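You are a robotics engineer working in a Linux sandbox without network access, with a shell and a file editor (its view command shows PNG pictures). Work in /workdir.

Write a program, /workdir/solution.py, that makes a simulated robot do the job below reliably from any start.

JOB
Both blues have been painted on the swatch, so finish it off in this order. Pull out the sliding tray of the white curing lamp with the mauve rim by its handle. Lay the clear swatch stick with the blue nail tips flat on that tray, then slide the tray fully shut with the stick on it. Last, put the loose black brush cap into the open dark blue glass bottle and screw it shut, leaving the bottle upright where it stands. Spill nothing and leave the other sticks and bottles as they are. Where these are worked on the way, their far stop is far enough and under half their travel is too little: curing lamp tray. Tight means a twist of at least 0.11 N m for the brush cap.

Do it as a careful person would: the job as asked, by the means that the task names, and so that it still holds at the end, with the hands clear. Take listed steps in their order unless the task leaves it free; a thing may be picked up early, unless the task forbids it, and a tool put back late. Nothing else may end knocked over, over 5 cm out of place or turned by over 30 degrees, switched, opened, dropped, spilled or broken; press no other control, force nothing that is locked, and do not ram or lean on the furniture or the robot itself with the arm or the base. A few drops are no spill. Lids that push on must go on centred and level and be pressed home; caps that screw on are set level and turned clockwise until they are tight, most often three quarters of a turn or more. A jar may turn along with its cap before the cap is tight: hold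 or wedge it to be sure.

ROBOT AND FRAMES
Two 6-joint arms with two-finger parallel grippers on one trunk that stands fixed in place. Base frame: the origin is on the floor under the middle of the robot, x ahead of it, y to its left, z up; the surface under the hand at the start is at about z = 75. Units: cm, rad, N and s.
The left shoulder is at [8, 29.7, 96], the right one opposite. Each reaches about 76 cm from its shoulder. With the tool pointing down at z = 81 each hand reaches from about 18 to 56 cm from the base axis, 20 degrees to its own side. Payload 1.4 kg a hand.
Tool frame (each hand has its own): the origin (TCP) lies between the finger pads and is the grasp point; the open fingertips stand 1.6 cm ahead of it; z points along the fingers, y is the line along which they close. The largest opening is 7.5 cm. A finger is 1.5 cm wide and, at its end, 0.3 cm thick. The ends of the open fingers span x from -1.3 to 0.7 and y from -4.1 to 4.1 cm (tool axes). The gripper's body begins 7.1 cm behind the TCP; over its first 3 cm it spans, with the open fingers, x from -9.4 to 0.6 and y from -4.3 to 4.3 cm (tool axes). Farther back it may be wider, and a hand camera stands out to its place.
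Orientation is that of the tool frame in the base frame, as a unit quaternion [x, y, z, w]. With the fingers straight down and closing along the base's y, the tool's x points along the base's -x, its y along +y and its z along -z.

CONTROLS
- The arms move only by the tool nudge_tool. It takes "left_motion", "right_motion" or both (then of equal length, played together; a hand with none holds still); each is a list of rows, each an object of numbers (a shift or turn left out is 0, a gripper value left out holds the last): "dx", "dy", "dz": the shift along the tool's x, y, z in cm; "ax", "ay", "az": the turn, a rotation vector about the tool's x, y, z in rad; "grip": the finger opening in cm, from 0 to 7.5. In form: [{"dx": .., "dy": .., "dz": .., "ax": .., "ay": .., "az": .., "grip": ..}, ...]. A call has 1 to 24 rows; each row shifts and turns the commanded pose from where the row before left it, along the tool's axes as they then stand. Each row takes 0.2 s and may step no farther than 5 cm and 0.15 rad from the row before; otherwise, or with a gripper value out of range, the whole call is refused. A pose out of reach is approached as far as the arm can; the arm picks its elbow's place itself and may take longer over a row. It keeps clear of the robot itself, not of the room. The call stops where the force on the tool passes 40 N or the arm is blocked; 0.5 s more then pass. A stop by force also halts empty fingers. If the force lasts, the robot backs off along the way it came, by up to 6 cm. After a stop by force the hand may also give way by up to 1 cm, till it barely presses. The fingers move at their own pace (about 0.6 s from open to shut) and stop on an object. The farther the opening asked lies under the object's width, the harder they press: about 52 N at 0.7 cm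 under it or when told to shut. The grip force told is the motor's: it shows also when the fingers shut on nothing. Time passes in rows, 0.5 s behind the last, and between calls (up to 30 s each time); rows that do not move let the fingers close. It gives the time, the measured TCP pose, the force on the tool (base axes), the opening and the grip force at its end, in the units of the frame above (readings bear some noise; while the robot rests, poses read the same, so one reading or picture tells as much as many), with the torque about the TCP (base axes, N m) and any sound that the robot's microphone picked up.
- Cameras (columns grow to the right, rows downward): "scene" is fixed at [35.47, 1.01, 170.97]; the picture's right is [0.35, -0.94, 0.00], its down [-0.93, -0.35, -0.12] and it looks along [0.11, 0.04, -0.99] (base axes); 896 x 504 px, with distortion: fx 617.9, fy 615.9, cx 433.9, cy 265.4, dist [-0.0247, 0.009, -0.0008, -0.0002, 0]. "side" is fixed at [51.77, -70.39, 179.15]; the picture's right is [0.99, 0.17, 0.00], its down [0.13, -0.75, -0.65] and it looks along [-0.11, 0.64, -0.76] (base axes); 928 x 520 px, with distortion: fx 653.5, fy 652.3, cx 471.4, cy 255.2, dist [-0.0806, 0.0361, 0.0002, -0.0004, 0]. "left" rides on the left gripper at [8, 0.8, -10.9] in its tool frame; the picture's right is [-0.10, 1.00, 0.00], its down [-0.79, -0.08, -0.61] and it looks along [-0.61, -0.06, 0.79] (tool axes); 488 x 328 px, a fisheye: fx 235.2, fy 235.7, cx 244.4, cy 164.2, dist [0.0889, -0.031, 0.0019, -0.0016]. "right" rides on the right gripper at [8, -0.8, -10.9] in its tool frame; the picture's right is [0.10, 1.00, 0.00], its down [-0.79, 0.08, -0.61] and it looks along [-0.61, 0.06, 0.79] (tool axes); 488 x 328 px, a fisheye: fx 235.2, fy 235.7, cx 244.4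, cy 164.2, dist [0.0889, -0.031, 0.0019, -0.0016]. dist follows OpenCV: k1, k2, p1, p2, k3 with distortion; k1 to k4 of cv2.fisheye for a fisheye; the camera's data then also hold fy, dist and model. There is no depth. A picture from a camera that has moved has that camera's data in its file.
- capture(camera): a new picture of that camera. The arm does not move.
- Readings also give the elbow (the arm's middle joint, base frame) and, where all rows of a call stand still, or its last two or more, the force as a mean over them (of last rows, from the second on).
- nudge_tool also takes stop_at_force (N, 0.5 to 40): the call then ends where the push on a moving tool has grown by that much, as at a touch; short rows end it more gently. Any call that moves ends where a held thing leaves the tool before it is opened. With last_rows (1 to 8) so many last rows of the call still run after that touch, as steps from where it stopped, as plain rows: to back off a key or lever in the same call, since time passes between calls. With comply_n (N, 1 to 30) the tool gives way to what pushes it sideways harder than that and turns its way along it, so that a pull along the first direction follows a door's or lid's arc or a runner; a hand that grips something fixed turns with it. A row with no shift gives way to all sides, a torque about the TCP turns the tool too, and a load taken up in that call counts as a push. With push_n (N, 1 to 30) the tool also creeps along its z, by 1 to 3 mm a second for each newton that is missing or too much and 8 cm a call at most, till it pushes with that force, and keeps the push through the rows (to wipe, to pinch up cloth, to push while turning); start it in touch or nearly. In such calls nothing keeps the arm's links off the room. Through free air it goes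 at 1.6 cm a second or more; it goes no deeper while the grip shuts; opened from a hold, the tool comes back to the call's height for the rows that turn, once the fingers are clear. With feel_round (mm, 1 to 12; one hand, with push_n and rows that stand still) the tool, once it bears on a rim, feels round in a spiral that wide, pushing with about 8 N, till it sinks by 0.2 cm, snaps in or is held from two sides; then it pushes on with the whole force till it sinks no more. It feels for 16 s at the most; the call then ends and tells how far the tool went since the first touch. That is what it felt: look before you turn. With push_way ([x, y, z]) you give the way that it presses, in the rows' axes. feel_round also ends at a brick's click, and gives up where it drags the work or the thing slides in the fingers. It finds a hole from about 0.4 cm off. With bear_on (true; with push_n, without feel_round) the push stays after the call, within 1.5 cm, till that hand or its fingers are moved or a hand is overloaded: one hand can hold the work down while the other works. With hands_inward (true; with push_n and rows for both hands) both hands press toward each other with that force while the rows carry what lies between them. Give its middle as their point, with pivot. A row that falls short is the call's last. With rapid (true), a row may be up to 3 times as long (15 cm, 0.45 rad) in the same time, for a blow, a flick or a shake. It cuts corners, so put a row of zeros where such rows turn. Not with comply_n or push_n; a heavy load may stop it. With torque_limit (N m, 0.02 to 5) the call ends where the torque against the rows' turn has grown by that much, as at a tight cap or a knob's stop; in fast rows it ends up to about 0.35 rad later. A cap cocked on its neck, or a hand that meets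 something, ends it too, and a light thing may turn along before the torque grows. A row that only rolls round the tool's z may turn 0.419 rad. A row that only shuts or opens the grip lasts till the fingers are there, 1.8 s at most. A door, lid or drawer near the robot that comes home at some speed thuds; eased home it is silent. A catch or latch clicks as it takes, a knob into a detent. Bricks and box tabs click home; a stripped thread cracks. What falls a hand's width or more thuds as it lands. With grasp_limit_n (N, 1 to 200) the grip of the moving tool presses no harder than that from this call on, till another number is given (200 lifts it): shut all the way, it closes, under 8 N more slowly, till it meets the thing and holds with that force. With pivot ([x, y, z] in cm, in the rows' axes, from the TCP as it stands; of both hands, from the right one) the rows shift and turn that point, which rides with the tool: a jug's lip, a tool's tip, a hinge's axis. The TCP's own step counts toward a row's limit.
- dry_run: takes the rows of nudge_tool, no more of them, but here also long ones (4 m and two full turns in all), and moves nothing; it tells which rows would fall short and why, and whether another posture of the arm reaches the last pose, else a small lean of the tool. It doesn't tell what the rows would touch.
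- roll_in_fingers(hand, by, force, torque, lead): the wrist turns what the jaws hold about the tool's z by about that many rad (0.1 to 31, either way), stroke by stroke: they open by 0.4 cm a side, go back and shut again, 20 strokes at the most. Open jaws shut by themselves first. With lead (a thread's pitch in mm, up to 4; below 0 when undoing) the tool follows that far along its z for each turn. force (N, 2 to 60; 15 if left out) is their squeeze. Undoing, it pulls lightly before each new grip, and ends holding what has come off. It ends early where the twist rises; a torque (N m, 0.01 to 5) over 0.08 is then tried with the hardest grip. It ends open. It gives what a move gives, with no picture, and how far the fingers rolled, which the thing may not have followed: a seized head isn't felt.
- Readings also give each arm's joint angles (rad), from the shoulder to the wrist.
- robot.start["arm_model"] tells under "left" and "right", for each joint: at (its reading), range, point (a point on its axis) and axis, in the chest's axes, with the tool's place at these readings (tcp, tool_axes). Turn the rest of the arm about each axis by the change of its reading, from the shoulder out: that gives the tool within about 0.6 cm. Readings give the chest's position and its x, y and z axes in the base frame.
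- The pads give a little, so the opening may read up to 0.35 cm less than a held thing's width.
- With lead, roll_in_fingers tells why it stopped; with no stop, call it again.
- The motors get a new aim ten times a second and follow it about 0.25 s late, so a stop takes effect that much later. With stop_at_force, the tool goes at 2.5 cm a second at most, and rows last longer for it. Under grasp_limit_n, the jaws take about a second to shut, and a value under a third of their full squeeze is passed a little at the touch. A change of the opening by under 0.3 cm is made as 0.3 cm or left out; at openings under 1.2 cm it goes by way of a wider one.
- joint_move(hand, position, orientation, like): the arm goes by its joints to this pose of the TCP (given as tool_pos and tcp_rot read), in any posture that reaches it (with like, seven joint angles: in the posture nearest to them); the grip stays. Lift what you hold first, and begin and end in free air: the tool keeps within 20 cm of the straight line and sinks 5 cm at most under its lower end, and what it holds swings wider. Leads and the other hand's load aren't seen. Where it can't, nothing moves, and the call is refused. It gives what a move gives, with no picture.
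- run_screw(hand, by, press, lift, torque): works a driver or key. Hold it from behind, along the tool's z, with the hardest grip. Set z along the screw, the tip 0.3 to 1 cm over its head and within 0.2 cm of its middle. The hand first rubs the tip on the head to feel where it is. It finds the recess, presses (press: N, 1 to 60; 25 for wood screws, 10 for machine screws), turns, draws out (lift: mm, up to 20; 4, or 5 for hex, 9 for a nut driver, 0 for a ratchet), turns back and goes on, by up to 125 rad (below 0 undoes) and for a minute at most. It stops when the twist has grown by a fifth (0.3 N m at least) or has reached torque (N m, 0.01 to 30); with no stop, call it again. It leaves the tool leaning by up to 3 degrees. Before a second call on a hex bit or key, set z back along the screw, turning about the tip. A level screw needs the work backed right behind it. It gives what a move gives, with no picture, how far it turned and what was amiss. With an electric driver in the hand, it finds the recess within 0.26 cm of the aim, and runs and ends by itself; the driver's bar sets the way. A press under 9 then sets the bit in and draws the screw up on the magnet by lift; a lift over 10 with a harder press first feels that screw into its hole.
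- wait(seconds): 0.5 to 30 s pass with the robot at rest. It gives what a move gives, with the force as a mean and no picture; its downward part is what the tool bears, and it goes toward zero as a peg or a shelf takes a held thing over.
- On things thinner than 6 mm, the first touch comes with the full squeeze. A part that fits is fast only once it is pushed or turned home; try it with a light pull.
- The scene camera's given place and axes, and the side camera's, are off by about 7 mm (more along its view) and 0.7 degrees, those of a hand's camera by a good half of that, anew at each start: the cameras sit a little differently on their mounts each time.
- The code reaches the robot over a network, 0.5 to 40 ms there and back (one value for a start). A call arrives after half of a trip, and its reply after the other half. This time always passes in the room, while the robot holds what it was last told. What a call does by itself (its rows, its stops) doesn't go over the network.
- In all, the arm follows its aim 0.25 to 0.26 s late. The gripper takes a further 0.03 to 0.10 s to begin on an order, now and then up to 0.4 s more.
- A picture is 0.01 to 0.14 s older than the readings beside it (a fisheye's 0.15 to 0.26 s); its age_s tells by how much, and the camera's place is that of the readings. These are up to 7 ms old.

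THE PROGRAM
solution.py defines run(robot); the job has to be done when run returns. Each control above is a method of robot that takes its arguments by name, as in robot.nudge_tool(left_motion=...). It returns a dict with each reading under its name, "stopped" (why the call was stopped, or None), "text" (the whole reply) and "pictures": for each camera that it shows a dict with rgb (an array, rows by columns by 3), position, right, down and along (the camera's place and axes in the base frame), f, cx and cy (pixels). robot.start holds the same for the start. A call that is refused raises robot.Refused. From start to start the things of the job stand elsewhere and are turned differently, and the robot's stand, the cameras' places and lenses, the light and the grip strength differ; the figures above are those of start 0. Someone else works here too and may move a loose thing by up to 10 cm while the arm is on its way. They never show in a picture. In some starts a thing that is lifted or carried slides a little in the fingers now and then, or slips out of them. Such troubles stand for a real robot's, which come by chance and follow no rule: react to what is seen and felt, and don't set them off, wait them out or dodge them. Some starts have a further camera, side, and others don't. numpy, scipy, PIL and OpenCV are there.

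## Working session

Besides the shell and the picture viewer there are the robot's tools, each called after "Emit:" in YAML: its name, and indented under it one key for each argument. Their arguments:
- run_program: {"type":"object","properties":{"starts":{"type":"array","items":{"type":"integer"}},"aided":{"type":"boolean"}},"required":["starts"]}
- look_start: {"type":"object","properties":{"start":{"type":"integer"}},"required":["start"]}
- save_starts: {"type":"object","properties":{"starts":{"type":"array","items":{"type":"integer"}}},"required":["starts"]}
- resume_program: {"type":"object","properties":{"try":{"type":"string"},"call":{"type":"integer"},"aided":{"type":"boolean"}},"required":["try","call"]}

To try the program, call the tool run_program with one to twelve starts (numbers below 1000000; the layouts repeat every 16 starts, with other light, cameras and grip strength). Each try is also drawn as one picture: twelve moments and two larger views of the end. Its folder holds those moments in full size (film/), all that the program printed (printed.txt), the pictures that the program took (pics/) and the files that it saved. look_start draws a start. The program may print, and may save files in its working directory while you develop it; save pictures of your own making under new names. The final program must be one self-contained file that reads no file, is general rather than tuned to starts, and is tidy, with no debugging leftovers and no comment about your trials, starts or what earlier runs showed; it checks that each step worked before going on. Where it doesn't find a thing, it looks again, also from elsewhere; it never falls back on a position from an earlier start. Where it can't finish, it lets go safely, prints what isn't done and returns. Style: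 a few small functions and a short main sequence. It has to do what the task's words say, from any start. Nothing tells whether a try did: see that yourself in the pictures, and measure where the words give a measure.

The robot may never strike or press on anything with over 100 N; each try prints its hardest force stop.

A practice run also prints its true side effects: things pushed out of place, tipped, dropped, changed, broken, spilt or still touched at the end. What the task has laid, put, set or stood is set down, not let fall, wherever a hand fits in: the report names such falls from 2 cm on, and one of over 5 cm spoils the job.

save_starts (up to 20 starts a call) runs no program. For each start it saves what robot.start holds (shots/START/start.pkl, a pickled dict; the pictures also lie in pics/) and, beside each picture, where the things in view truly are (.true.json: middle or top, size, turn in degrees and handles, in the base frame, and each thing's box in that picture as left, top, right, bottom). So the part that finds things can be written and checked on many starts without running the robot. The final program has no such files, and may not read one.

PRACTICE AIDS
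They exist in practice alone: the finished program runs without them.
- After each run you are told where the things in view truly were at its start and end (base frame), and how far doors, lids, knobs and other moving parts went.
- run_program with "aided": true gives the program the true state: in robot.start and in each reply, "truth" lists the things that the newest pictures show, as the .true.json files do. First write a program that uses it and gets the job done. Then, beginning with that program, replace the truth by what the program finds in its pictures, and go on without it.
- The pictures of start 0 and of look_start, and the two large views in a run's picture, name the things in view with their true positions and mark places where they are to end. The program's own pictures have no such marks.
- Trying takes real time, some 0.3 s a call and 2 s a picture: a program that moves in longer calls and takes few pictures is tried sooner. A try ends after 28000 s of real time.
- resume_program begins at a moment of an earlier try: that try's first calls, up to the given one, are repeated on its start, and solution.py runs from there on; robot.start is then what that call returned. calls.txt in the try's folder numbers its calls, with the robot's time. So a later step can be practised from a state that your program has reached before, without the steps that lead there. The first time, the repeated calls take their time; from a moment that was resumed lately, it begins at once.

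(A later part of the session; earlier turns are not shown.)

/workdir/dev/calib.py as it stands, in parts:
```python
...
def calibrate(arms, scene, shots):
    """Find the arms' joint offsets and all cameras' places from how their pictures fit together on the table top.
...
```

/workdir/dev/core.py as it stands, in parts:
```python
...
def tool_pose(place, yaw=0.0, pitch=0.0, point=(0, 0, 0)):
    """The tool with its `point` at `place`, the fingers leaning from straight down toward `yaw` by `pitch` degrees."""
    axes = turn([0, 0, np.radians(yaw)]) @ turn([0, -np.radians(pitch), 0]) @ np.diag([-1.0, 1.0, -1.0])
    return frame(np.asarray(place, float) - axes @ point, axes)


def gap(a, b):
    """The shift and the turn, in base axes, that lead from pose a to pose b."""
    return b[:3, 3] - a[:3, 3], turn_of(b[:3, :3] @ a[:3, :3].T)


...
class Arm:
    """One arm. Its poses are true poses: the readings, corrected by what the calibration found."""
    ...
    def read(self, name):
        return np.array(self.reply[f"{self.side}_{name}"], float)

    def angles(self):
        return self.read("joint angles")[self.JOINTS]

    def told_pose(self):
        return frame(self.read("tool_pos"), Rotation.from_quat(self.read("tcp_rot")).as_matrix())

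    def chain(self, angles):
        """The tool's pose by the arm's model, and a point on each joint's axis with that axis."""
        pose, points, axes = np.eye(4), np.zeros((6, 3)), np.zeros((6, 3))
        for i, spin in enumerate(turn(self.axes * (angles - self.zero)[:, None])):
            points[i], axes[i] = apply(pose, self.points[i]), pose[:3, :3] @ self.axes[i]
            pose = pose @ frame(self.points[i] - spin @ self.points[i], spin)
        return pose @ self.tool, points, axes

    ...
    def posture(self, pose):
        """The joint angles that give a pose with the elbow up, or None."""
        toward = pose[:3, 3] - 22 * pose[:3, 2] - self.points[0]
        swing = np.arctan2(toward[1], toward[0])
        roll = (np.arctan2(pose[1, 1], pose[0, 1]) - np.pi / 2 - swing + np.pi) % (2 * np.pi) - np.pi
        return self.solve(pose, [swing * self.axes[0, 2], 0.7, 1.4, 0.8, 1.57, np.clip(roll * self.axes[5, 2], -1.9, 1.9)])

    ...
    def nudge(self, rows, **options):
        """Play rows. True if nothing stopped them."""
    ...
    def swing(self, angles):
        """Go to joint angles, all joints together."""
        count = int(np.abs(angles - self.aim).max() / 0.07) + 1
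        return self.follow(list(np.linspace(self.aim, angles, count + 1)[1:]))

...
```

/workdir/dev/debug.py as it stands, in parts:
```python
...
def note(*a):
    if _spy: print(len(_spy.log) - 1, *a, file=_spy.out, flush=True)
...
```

```bash
cd /workdir; cat runs/006_start0/notes.txt; tail -n 15 runs/006_start1/notes.txt
```

```text
5 miss [-0.01  0.21 -0.06 -0.15 -0.03 -0.04] [ 0.    0.09 -0.12]
7 miss [ 0.23 -0.59  0.61 -0.2   0.15 -0.14] [-0.22  0.15  0.2 ]
9 miss [-0.01  0.03 -0.12 -0.17  0.15 -0.01] [ 0.16 -0.04  0.04]
11 miss [ 0.07  0.05  0.1  -0.18 -0.04 -0.13] [-0.06  0.1  -0.06]
13 miss [-0.18 -0.41  0.34 -0.35 -0.4  -0.22] [ 0.01 -0.06  0.07]
15 miss [ 0.1   0.15 -0.16  0.38 -0.15 -0.11] [-0.17  0.13  0.02]
20 miss [-0.14 -0.25 -0.24 -0.1  -0.33 -0.11] [ 0.16 -0.06  0.31]
22 miss [ 0.08 -0.25  0.14 -0.45  0.32 -0.14] [ 0.09 -0.1   0.15]
24 miss [ 0.08  0.02 -0.13  0.16  0.16  0.22] [-0.    0.06  0.04]
26 miss [-0.01 -0.32  0.1  -0.42  0.21 -0.15] [ 0.08 -0.13  0.16]
29 miss [-0.11  0.17 -0.03 -0.2  -0.18 -0.14] [ 0.12  0.04 -0.04]
31 miss [-0.04  0.22 -0.39  0.18  0.16  0.03] [ 0.09 -0.05  0.03]
32 1.0 16.577624151
32 [ 1.64 -0.17  0.03  1.19  2.18 -1.94] [-0.22  0.16  0.31] [ 0.26 -0.52 -0.22]
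32 [-0.42  0.17  0.29  2.75  0.97 -6.09] [ 0.03  0.13 -0.81] [0.21 0.2  0.24]
40 settle 0 [1.45 2.   1.1  0.94 1.17 1.17] [-0.01 -0.09  0.02 -0.14  0.04  0.25]
47 settle 0 [5.82 3.01 3.95 2.36 1.26 1.21] [ 0.03 -0.11  0.16  0.08  0.04  0.15]
54 settle 0 [5.95 2.51 1.73 1.81 1.36 2.1 ] [-0.07 -0.29 -0.04  0.1  -0.14 -0.27]
61 settle 0 [3.04 2.96 3.29 1.74 1.15 1.08] [ 0.02 -0.06 -0.01  0.01  0.08  0.02]
68 settle 1 [6.9  4.98 3.   4.03 4.07 2.93] [-0.09  0.32  0.05  0.06 -0.07  0.02]
75 settle 1 [1.94 1.06 1.   2.13 1.32 1.27] [ 0.09  0.28  0.19 -0.03 -0.23  0.04]
82 settle 1 [4.55 3.35 4.83 2.23 1.6  1.14] [ 0.05 -0.   -0.04 -0.1  -0.12  0.11]
89 settle 1 [5.77 3.31 2.71 1.22 1.26 0.37] [-0.1   0.11 -0.23 -0.11 -0.07  0.01]
96 settle 2 [3.45 1.79 2.3  1.67 2.55 0.91] [-0.02  0.03  0.08 -0.23 -0.23 -0.05]
103 settle 2 [1.24 1.11 1.78 2.26 1.86 1.25] [ 0.08  0.01  0.23 -0.15 -0.17 -0.02]
110 settle 2 [1.86 1.29 0.97 1.15 0.73 1.35] [ 0.03 -0.05 -0.35  0.24 -0.01  0.11]
117 settle 2 [2.34 1.29 3.09 0.71 1.95 1.65] [-0.15  0.01  0.41 -0.2  -0.22  0.  ]
32 1.0 14.712142903
32 [-0.43 -0.34  0.48 -0.32  0.31  0.14] [ 0.25  0.16 -0.46] [ 0.06 -0.    0.04]
32 [-0.14 -1.15  1.4  -2.02 -0.79  2.51] [ 0.11 -0.04 -0.78] [-0.16 -0.3  -0.33]
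40 settle 0 [2.82 2.48 1.28 1.84 1.48 1.35] [ 0.04 -0.16 -0.03 -0.3   0.36  0.33]
47 settle 0 [6.9  4.5  3.89 0.91 1.76 2.02] [ 0.1  -0.1  -0.2   0.07  0.03 -0.16]
54 settle 0 [1.39 1.57 2.48 1.11 1.51 3.01] [-0.08 -0.18 -0.17  0.09  0.12 -0.02]
61 settle 0 [1.85 2.94 3.13 2.26 1.19 2.05] [-0.11 -0.19 -0.07  0.07  0.06 -0.03]
68 settle 1 [4.61 1.67 2.82 1.29 2.19 1.55] [-0.09 -0.2   0.06  0.15 -0.03 -0.01]
75 settle 1 [1.61 1.72 1.38 1.65 1.55 1.58] [ 0.11 -0.35  0.23  0.09 -0.01 -0.04]
82 settle 1 [3.92 2.34 4.6  1.84 3.29 1.47] [ 0.06 -0.26  0.1   0.04  0.05 -0.19]
89 settle 1 [5.69 3.78 4.04 2.41 0.97 2.21] [ 0.01  0.22  0.53 -0.37 -0.09 -0.14]
96 settle 2 [2.42 1.22 1.41 2.67 1.56 0.96] [ 0.11 -0.02 -0.04  0.03 -0.02  0.04]
103 settle 2 [2.32 0.91 0.66 1.54 1.79 0.86] [ 0.02 -0.04  0.3  -0.01 -0.02 -0.05]
110 settle 2 [1.09 1.36 1.15 0.79 0.68 0.78] [ 0.02 -0.11  0.12 -0.19 -0.14 -0.04]
117 settle 2 [2.6  0.43 0.5  1.4  1.82 0.8 ] [-0.07  0.15 -0.36  0.2   0.06 -0.01]
```

```bash
cd /workdir
cat > dev/e4.py <<'E'
def run(robot):
    a=Arm(robot,'right'); rng=np.random.default_rng(0)
    T=tool_pose([38,-12,90],-60,-45); a.swing(a.posture(T)); p0=T[:3,3]
    def show(t): note(t,np.degrees(a.angles()-q0),(a.read('tool_pos')-p0)*10,a.read('force'))
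    q0=a.aim.copy(); show('arrive')
    for i in range(3):
        a.reply=robot.wait(seconds=.5); show('wait')
    for i in range(2):
        a.nudge([{'dx':0.}]); show('zero')
    for j in(1,2):
        for s in[1]*6+[-1]*9:
            c=a.command+np.eye(6)[j]*s*np.radians(.25); rows=a.rows([c]); a.command=c; a.nudge(rows); show(f'j{j} {np.degrees(c-q0)[j]:.2f}')
    for mode in range(4):
      for trial in range(5):
        T=tool_pose([rng.uniform(32,42),rng.uniform(-20,-5),88],rng.uniform(-80,-50),rng.uniform(-45,0)); a.swing(a.posture(T)); E=[]
        for i in range(7):
            d=gap(a.chain(a.aim)[0],a.told_pose())[0]; E.append(np.linalg.norm(d)*10)
            e=a.aim-a.angles()
            if mode==0: cs=[a.command+.5*e]
            elif mode==1: cs=[a.command+.8*e]*3
            else:
                c=a.command+.8*e; amp=a.FRICTION*(1.5 if mode==2 else 2.5)
                cs=[c+amp*k for k in(1,-.8,.6,-.4,.2,0)]
            rows=a.rows(cs); a.command=cs[-1]; a.nudge(rows)
        note('settle',mode,np.array(E),np.degrees(a.aim-a.angles()))
E
cat dev/core.py dev/calib.py dev/e4.py dev/debug.py > solution.py
```

```text
(no output)
```

Emit:
run_program:
  starts: [0]
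  aided: true

```text
start 0: the program ran to its end; ended at 256 s after 196 calls; force stops 0; side effects: none; picture: runs/007_start0/film.png
truly, at the start (base frame, cm): curing lamp tray middle [70.7, 14.5, 76.2], slid to 0.0 (shut 0.0, open 12.5); blue swatch stick middle [45.8, 19.4, 75.2], turned -151.0 degrees; curing lamp bed top [72.0, 14.5, 76.2], turned -90.0 degrees; blue polish bottle middle [46.3, 1.4, 77.6], turned -166.0 degrees; brush cap middle [41.7, -10.2, 75.9], turned -90.0 degrees; practice tip stick middle [51.3, 40.3, 75.2], turned -90.0 degrees; practice tip stick middle [54.4, 40.2, 75.2], turned -92.0 degrees; practice tip stick middle [57.5, 39.0, 75.2], turned -89.0 degrees; thirty second button middle [67.5, 18.1, 84.3], slid to -0.0 (shut 0.0, open 0.2); sixty second button middle [67.5, 14.5, 84.3], slid to -0.0 (shut 0.0, open 0.2); dryer fan middle [67.6, 37.5, 83.2], turned to -0.0 degrees (shut 0.0, open 360.0); ninety-nine second button middle [67.5, 10.9, 84.3], slid to -0.0 (shut 0.0, open 0.2); yellow swatch stick middle [59.5, -2.4, 75.3], turned 179.0 degrees; nail dryer middle [68.0, 37.5, 79.9], turned -90.0 degrees; brush cap middle [57.8, -22.4, 76.0], turned -47.0 degrees; green swatch stick middle [58.1, -26.3, 75.3], turned -177.0 degrees
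truly, at the end (base frame, cm): curing lamp tray middle [70.7, 14.5, 76.2], slid to 0.0 (shut 0.0, open 12.5); blue swatch stick middle [45.8, 19.4, 75.2], turned -151.0 degrees; curing lamp bed top [72.0, 14.5, 76.2], turned -90.0 degrees; blue polish bottle middle [46.3, 1.4, 77.6], turned -166.0 degrees; brush cap middle [41.7, -10.2, 75.9], turned -90.0 degrees; yellow swatch stick middle [59.5, -2.4, 75.3], turned 179.0 degrees; brush cap middle [57.8, -22.4, 76.0], turned -47.0 degrees; practice tip stick middle [51.3, 40.3, 75.2], turned -90.0 degrees; green swatch stick middle [58.1, -26.3, 75.3], turned -177.0 degrees; practice tip stick middle [54.4, 40.2, 75.2], turned -92.0 degrees; practice tip stick middle [57.5, 39.0, 75.2], turned -89.0 degrees; ninety-nine second button middle [67.5, 10.9, 84.3], slid to -0.0 (shut 0.0, open 0.2); blue gel bottle middle [65.4, -23.9, 77.7], turned -4.0 degrees; flowered work mat middle [65.8, -23.0, 75.1], turned -90.0 degrees; sixty second button middle [67.5, 14.5, 84.3], slid to -0.0 (shut 0.0, open 0.2); thirty second button middle [67.5, 18.1, 84.3], slid to -0.0 (shut 0.0, open 0.2)
truly, parts that move: curing lamp tray slides from 0 (shut) to 125 (open) mm: 0 at the start, 0 to 0 on the way, 0 at the end; thirty second button slides from 0 (shut) to 2 (open) mm: -0 at the start, -0 to -0 on the way, -0 at the end; sixty second button slides from 0 (shut) to 2 (open) mm: -0 at the start, -0 to -0 on the way, -0 at the end; dryer fan turns from 0 (shut) to 360 (open) degrees: -0 at the start, -0 to -0 on the way, -0 at the end; ninety-nine second button slides from 0 (shut) to 2 (open) mm: -0 at the start, -0 to -0 on the way, -0 at the end
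```

```bash
cd /workdir; cat runs/007_start0/notes.txt
```

```text
1 arrive [-0.04  0.03 -0.17 -0.11  0.14 -0.07] [1.7 0.2 1.8] [-7.  -0.5  0.7]
2 wait [-0.04  0.2  -0.29 -0.11  0.14 -0.07] [ 2.3 -0.1  1.4] [-3.6 -0.1  0.7]
3 wait [-0.04  0.2  -0.29 -0.11  0.14 -0.07] [ 2.4 -0.1  1.4] [-4.8  0.3  1. ]
4 wait [-0.15  0.2  -0.29 -0.11  0.14 -0.07] [ 2.4 -0.2  1.4] [-4.1  0.7  0.5]
5 zero [-0.15  0.2  -0.29 -0.11  0.14 -0.07] [ 2.4 -0.2  1.4] [-4.1  0.4  0.8]
6 zero [-0.15  0.2  -0.29 -0.11  0.14 -0.07] [ 2.5 -0.2  1.4] [-4.   0.8  0.9]
7 j1 0.95 [-0.15  0.2  -0.29 -0.11  0.14 -0.07] [ 2.5 -0.1  1.4] [-2.5  0.4  0.3]
8 j1 1.20 [-0.04  0.72 -0.34 -0.06  0.14  0.05] [ 1.9 -0.1 -1. ] [-3.1 -0.2  1. ]
9 j1 1.45 [-0.15  0.83 -0.34 -0.06  0.08  0.05] [ 2.  -0.1 -1.4] [-2.1 -0.1  0.7]
10 j1 1.70 [-0.15  0.89 -0.34 -0.23  0.08  0.05] [ 2.4  0.1 -2.4] [-2.2 -0.5  0.8]
11 j1 1.95 [-0.15  1.29 -0.34 -0.23  0.08  0.16] [ 2.  -0.1 -4.3] [-2.1  0.3  1.3]
12 j1 2.20 [-0.04  1.52 -0.34 -0.46  0.08  0.33] [ 2.2  0.  -5.9] [-4.6  0.1  1.9]
13 j1 1.95 [-0.15  1.4  -0.34 -0.52  0.08  0.33] [ 2.7 -0.2 -5.8] [-0.6  0.2  1. ]
14 j1 1.70 [-0.15  1.4  -0.34 -0.46  0.08  0.33] [ 2.4 -0.3 -5.6] [-1.7 -0.1  0.5]
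15 j1 1.45 [-0.15  1.4  -0.29 -0.63 -0.04  0.33] [ 2.7 -0.1 -5.8] [-0.6  0.6  0.5]
16 j1 1.20 [-0.15  1.4  -0.29 -0.52 -0.04  0.33] [ 2.6 -0.1 -5.7] [-1.   0.2  0.5]
17 j1 0.95 [-0.15  1.4  -0.29 -0.75 -0.26  0.33] [ 2.9  0.6 -5.3] [-0.3  0.7 -0.8]
18 j1 0.70 [-0.15  1.4  -0.29 -0.46 -0.26  0.27] [ 2.   0.6 -5. ] [-0.7  0.3 -1.8]
19 j1 0.45 [-0.15  1.29 -0.46 -0.23 -0.26  0.27] [ 2.3  0.6 -4.2] [-0.4  0.5 -0.6]
20 j1 0.20 [-0.15  1.29 -0.57 -0.06 -0.26  0.16] [ 2.3  0.5 -3.5] [ 0.1  0.  -1. ]
21 j1 -0.05 [-0.15  0.72 -0.34 -0.23 -0.26  0.16] [ 2.6  0.6 -0.5] [-4.3  0.9 -0.5]
22 j2 -0.17 [-0.15  0.72 -0.34 -0.23 -0.26  0.16] [ 2.8  0.4 -0.4] [ 2.3  0.6 -0.5]
23 j2 0.08 [-0.15  0.6   0.06 -0.34 -0.26  0.16] [ 1.5  0.  -1.1] [-0.8  0.5 -0.6]
24 j2 0.33 [-0.15  0.49  0.34 -0.34 -0.26  0.45] [ 0.2  0.1 -1.7] [-1.3  0.4 -0.6]
25 j2 0.58 [-0.15  0.49  0.34 -0.34 -0.26  0.33] [ 0.1  0.  -1.7] [ 1.4  0.6 -0.8]
26 j2 0.83 [-0.15  0.49  0.75 -0.52 -0.26  0.33] [-1.2  0.1 -2.7] [ 4.1 -0.2 -0.6]
27 j2 1.08 [-0.15  0.6   0.75 -0.23 -0.26  0.27] [-1.7 -0.2 -2.7] [-1.4  0.9 -0.5]
28 j2 0.83 [-0.15  0.49  0.75 -0.23 -0.26  0.27] [-1.9 -0.2 -2.5] [-0.5  1.3 -0.9]
29 j2 0.58 [-0.15  0.6   0.52 -0.11 -0.26  0.27] [-1.2 -0.4 -2. ] [-2.6  0.7 -0.2]
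30 j2 0.33 [-0.21  0.49  0.52 -0.23 -0.26  0.16] [-0.8 -0.5 -2. ] [-1.9  1.1 -1.3]
31 j2 0.08 [-0.15  0.49  0.12 -0.11 -0.26  0.27] [ 0.4  0.1 -0.8] [-2.   0.4 -1. ]
32 j2 -0.17 [-0.15  0.49 -0.06 -0.11 -0.26  0.16] [1.7 0.2 0. ] [-1.6  0.3 -1.6]
33 j2 -0.42 [-0.15  0.49 -0.06 -0.11 -0.26  0.27] [1.7 0.2 0. ] [-1.4  0.9 -1.5]
34 j2 -0.67 [-0.21  0.49 -0.69 -0.06 -0.26  0.05] [3.3 0.  1.5] [-2.4  0.8 -1.2]
35 j2 -0.92 [-0.15  0.49 -0.69 -0.46 -0.26  0.27] [5.1 0.8 1. ] [-3.3 -0.1 -1. ]
36 j2 -1.17 [-0.15  0.49 -0.97 -0.23 -0.26  0.16] [6.  0.7 2.3] [-1.9  0.5 -0.9]
44 settle 0 [6.95 4.06 3.38 3.15 1.41 1.41 1.43] [ 0.03  0.39 -0.2   0.12  0.01 -0.19]
52 settle 0 [3.41 2.83 2.75 4.42 3.9  1.39 1.1 ] [-0.03  0.11 -0.37  0.28 -0.1  -0.09]
60 settle 0 [7.85 3.45 3.45 1.75 1.34 1.34 1.37] [-0.    0.05  0.09 -0.    0.13  0.01]
68 settle 0 [3.64 3.15 2.47 2.92 2.48 1.68 1.64] [ 0.04 -0.3  -0.04 -0.23  0.15  0.13]
76 settle 0 [6.02 6.21 5.71 3.57 2.1  2.16 2.72] [-0.02  0.01  0.19  0.08 -0.08  0.15]
84 settle 1 [4.16 1.13 0.9  0.64 0.68 0.61 0.89] [ 0.04  0.07 -0.07  0.38  0.1   0.23]
92 settle 1 [3.67 2.64 3.32 3.53 1.28 0.81 0.82] [ 0.07  0.11  0.03 -0.01 -0.03 -0.1 ]
100 settle 1 [5.97 2.11 1.77 1.64 1.24 1.07 1.06] [ 0.11 -0.22 -0.04 -0.23  0.04 -0.04]
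108 settle 1 [2.53 3.   2.28 1.26 1.2  1.7  1.38] [-0.07 -0.23  0.03  0.22  0.02 -0.14]
116 settle 1 [3.92 3.06 2.63 2.21 2.53 1.73 1.45] [-0.1   0.13 -0.16 -0.14  0.15 -0.15]
124 settle 2 [7.08 5.9  0.96 0.99 2.56 0.69 0.96] [-0.06  0.03  0.09 -0.03 -0.01  0.3 ]
132 settle 2 [2.69 2.   1.55 0.72 0.72 0.71 1.16] [ 0.01 -0.06  0.22 -0.05  0.03  0.02]
140 settle 2 [3.17 1.89 1.93 1.67 1.36 2.37 0.67] [-0.07  0.03  0.04 -0.05  0.05 -0.05]
148 settle 2 [3.34 2.24 1.09 1.69 0.86 1.5  1.09] [ 0.01 -0.02 -0.19 -0.06  0.   -0.21]
156 settle 2 [1.91 3.23 2.47 1.44 0.75 1.28 0.29] [ 0.1   0.14 -0.07  0.17 -0.04 -0.09]
164 settle 3 [3.32 2.91 0.97 0.89 1.17 1.46 1.2 ] [ 0.06 -0.05 -0.19  0.11  0.07  0.04]
172 settle 3 [4.46 3.26 1.58 1.16 0.19 0.79 1.34] [-0.06 -0.27  0.08  0.05  0.04 -0.01]
180 settle 3 [3.44 3.21 0.97 2.04 1.31 0.88 1.03] [-0.21  0.03 -0.13  0.1   0.04  0.1 ]
188 settle 3 [5.97 4.3  1.73 0.98 1.32 1.27 2.  ] [-0.04 -0.19  0.03 -0.15 -0.02  0.1 ]
196 settle 3 [4.37 6.23 1.49 1.4  0.88 2.33 2.3 ] [ 0.2   0.17 -0.08 -0.32  0.   -0.01]
```

```bash
cd /workdir && ls && ls dev runs
```

```text
dev
geo.py
pics
runs
shots
showlog.py
solution.py
start0
truth.py
dev:
calib.py
core.py
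debug.py
e1.py
e2.py
e3.py
e4.py
fit.py
lib0.py
off.py
pnp.py
reg.py

runs:
002_start0
003_start0
003_start10
003_start7
005_start0
005_start1
006_start0
006_start1
007_start0
```

```bash
cd /workdir && cat dev/core.py
```

```text
"""Cure a swatch stick in the lamp's tray, then screw the brush cap onto its bottle."""
import cv2
import numpy as np
from scipy.optimize import least_squares
from scipy.spatial.transform import Rotation

TABLE = 75.0
UP = np.array([0.0, 0.0, 1.0])


class Failed(Exception):
    """A step can't be finished."""


# ---------------------------------------------------------------- geometry

def turn(vector):
    return Rotation.from_rotvec(vector).as_matrix()


def turn_of(matrix):
    return Rotation.from_matrix(matrix).as_rotvec()


def frame(place, axes=np.eye(3)):
    pose = np.eye(4)
    pose[:3, :3], pose[:3, 3] = axes, place
    return pose


def apply(pose, points):
    return np.asarray(points, float) @ pose[:3, :3].T + pose[:3, 3]


def shifted(pose, shift):
    return frame(pose[:3, 3] + shift, pose[:3, :3])


def heading(yaw):
    return np.array([np.cos(np.radians(yaw)), np.sin(np.radians(yaw)), 0.0])


def tool_pose(place, yaw=0.0, pitch=0.0, point=(0, 0, 0)):
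    """The tool with its `point` at `place`, the fingers leaning from straight down toward `yaw` by `pitch` degrees."""
    axes = turn([0, 0, np.radians(yaw)]) @ turn([0, -np.radians(pitch), 0]) @ np.diag([-1.0, 1.0, -1.0])
    return frame(np.asarray(place, float) - axes @ point, axes)


def gap(a, b):
    """The shift and the turn, in base axes, that lead from pose a to pose b."""
    return b[:3, 3] - a[:3, 3], turn_of(b[:3, :3] @ a[:3, :3].T)


def line(a, b, step=2.5):
    shift, spin = gap(a, b)
    count = int(max(np.linalg.norm(shift) / step, np.linalg.norm(spin) / 0.12)) + 1
    return [frame(a[:3, 3] + shift * t, turn(spin * t) @ a[:3, :3]) for t in np.arange(1, count + 1) / count]


# ---------------------------------------------------------------- cameras

class Picture:
    """A picture with its lens. `pose` is the best known place of the camera."""

    def __init__(self, data):
        self.rgb = data["rgb"]
        self.pose = self.told = frame(data["position"], np.array([data["right"], data["down"], data["along"]]).T)
        self.focal = np.array([data["f"], data.get("fy", data["f"])])
        self.middle = np.array([data["cx"], data["cy"]])
        self.fisheye = data.get("model") == "fisheye"
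        self.dist = np.array(data.get("dist", [0.0] * 5), float)
        self.clear = np.ones(self.rgb.shape[:2], np.float32)

    def bend(self, angle):
        return angle * np.polyval([*self.dist[3::-1], 1.0], angle ** 2)

    def project(self, points):
        x, y, z = np.moveaxis((np.asarray(points) - self.pose[:3, 3]) @ self.pose[:3, :3], -1, 0)
        if self.fisheye:
            radius = np.hypot(x, y) + 1e-9
            scale = self.bend(np.minimum(np.arctan2(radius, z), 1.4)) / radius
            return np.stack([x * scale, y * scale], -1) * self.focal + self.middle
        k1, k2, p1, p2, k3 = self.dist
        x, y = (np.clip(v / np.maximum(z, 1e-3), -1.2, 1.2) for v in (x, y))
        square = x * x + y * y
        scale = 1 + square * (k1 + square * (k2 + square * k3)) + 2 * (p1 * y + p2 * x)
        return np.stack([x * scale + p2 * square, y * scale + p1 * square], -1) * self.focal + self.middle

    def rays(self, pixels):
        """Where pixels of a hand camera look, in the camera's axes."""
        flat = (pixels - self.middle) / self.focal
        radius = np.linalg.norm(flat, axis=-1, keepdims=True) + 1e-9
        angles = np.linspace(0, 1.4, 500)
        angle = np.interp(radius, self.bend(angles), angles)
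        return np.concatenate([flat / radius * np.sin(angle), np.cos(angle)], -1)

    def hit(self, rays, height):
        ways = rays @ self.pose[:3, :3].T
        return self.pose[:3, 3] + ways * (height - self.pose[2, 3]) / np.minimum(ways[..., 2:], -0.02)

    def sample(self, image, points):
        """The values of an image of this camera at a 2-d array of points in the room; 0 outside it."""
        return cv2.remap(image, self.project(points).astype(np.float32), None, cv2.INTER_LINEAR)


# ---------------------------------------------------------------- arms

class Arm:
    """One arm. Its poses are true poses: the readings, corrected by what the calibration found."""

    JOINTS = [0, 1, 3, 4, 5, 6]
    FRICTION = np.radians([0.2, 0.7, 0.42, 0.28, 0.38, 0.3])    # how far each joint trails its command
    PLAY = np.radians([0.12, 0, 0, 0, 0.06, 0.04])              # how far each link trails its motor
    SAG = np.array([0, 1.2, 1.0, 6.0, 4.0, 0]) * 1e-4           # rad for each cm of the hand's lever
    SPREAD = np.r_[[0.012] * 3, [0.06] * 3, [0.4] * 3, [0.005] * 3]

    def __init__(self, robot, side):
        self.robot, self.side, self.reply = robot, side, robot.start
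        model = robot.start["arm_model"][side]
        chest = frame(robot.start["chest position"], np.array(robot.start["chest axes"]).T)
        self.zero, self.range, points, axes = (np.array(model[key])[self.JOINTS] for key in ("at", "range", "point", "axis"))
        self.points, self.axes = apply(chest, points), axes @ chest[:3, :3].T
        self.axes /= np.linalg.norm(self.axes, axis=1, keepdims=True)
        self.tool = chest @ frame(model["tcp"], turn(turn_of(np.array(model["tool_axes"]).T)))
        self.mount = np.linalg.inv(self.told_pose()) @ Picture(robot.start["pictures"][side]).told
        self.error = np.zeros(12)       # joint offsets, then the shift and the turn of the camera on its mount
        self.way = np.zeros(6)          # the way that each joint last went, from -1 to 1
        self.aim = self.command = self.angles()

    def read(self, name):
        return np.array(self.reply[f"{self.side}_{name}"], float)

    def angles(self):
        return self.read("joint angles")[self.JOINTS]

    def told_pose(self):
        return frame(self.read("tool_pos"), Rotation.from_quat(self.read("tcp_rot")).as_matrix())

    def chain(self, angles):
        """The tool's pose by the arm's model, and a point on each joint's axis with that axis."""
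        pose, points, axes = np.eye(4), np.zeros((6, 3)), np.zeros((6, 3))
        for i, spin in enumerate(turn(self.axes * (angles - self.zero)[:, None])):
            points[i], axes[i] = apply(pose, self.points[i]), pose[:3, :3] @ self.axes[i]
            pose = pose @ frame(self.points[i] - spin @ self.points[i], spin)
        return pose @ self.tool, points, axes

    def slack(self, angles):
        pose, points, axes = self.chain(angles)
        lever = apply(pose, [-4, 0, -10]) - points
        return self.error[:6] + self.SAG * (lever[:, 0] * axes[:, 1] - lever[:, 1] * axes[:, 0])

    def true_pose(self, angles, way=0.0):
        return self.chain(angles + self.slack(angles) - self.PLAY * way)[0]

    def pose(self):
        return self.true_pose(self.angles(), self.way)

    def camera(self):
        return self.mount @ frame(self.error[6:9], turn(self.error[9:]))

    def solve(self, pose, near):
        """The joint angles next to `near` that give a pose, or None."""
        angles, weight = np.array(near), np.array([1, 1, 1, 20, 20, 20.0])
        low, high = self.range.T + [[0.06], [-0.06]]
        low[2] = 0.4
        for _ in range(25):
            now, points, axes = self.chain(angles + self.slack(angles))
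            miss = np.concatenate(gap(now, pose)) * weight
            if np.linalg.norm(miss) < 0.01:
                return angles
            slope = np.hstack([np.cross(axes, now[:3, 3] - points), axes]) * weight
            step = np.linalg.solve(slope @ slope.T + 0.3 * np.eye(6), slope @ miss)
            moved = np.clip(angles + step / max(1.0, np.abs(step).max() / 0.6), low, high)
            if np.abs(moved - angles).max() < 2e-5:
                break
            angles = moved
        return None

    def posture(self, pose):
        """The joint angles that give a pose with the elbow up, or None."""
        toward = pose[:3, 3] - 22 * pose[:3, 2] - self.points[0]
        swing = np.arctan2(toward[1], toward[0])
        roll = (np.arctan2(pose[1, 1], pose[0, 1]) - np.pi / 2 - swing + np.pi) % (2 * np.pi) - np.pi
        return self.solve(pose, [swing * self.axes[0, 2], 0.7, 1.4, 0.8, 1.57, np.clip(roll * self.axes[5, 2], -1.9, 1.9)])

    def trace(self, poses, near):
        """The joint angles along a path, or None where the arm can't follow it."""
        path = []
        for pose in poses:
            angles = self.solve(pose, near)
            if angles is None or np.abs(angles - near).max() > 0.5:
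                return None
            path.append(near := angles)
        return path

    def rows(self, commands):
        rows, last = [], self.chain(self.command)[0]
        for command in commands:
            for pose in line(last, self.chain(command)[0], 4.5):
                step = np.linalg.inv(last) @ pose
                rows.append(dict(zip(("dx", "dy", "dz", "ax", "ay", "az"), np.r_[step[:3, 3], turn_of(step[:3, :3])].tolist())))
                last = pose
        return rows

    def nudge(self, rows, **options):
        """Play rows. True if nothing stopped them."""
        for first in range(0, len(rows), 24):
            before = self.angles()
            self.reply = self.robot.nudge_tool(**{f"{self.side}_motion": rows[first:first + 24]}, **options)
            if self.reply["stopped"]:
                self.aim = self.command = self.angles()
                return False
        return True

    def follow(self, path, **options):
        """Move through joint angles, each joint's command leading by its friction. True if nothing stopped it."""
        commands, command = [], self.command
        for angles in path:
            way = np.clip(self.way + (angles - self.aim) / 0.003, -1, 1)
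            command = command + angles - self.aim + self.FRICTION * (way - self.way)
            commands.append(command)
            self.aim, self.way = angles, way
        rows, self.command = self.rows(commands), command
        return self.nudge(rows, **options)

    def move(self, pose, step=2.5, **options):
        """Go straight to a pose. True if nothing stopped it."""
        path = self.trace(line(self.true_pose(self.aim), pose, step), self.aim)
        if path is None:
            raise Failed(f"the {self.side} arm can't reach there")
        return self.follow(path, **options)

    def swing(self, angles):
        """Go to joint angles, all joints together."""
        count = int(np.abs(angles - self.aim).max() / 0.07) + 1
        return self.follow(list(np.linspace(self.aim, angles, count + 1)[1:]))

    def grip(self, opening, force=200):
        self.nudge([{"grip": opening}], grasp_limit_n=force)
        return float(self.read("opening"))

    def look(self):
        picture = Picture(self.robot.capture(camera=self.side)["pictures"][self.side])
        picture.arm, picture.angles, picture.way = self, self.angles(), self.way
        picture.pose = self.pose() @ self.camera()
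        return picture
```

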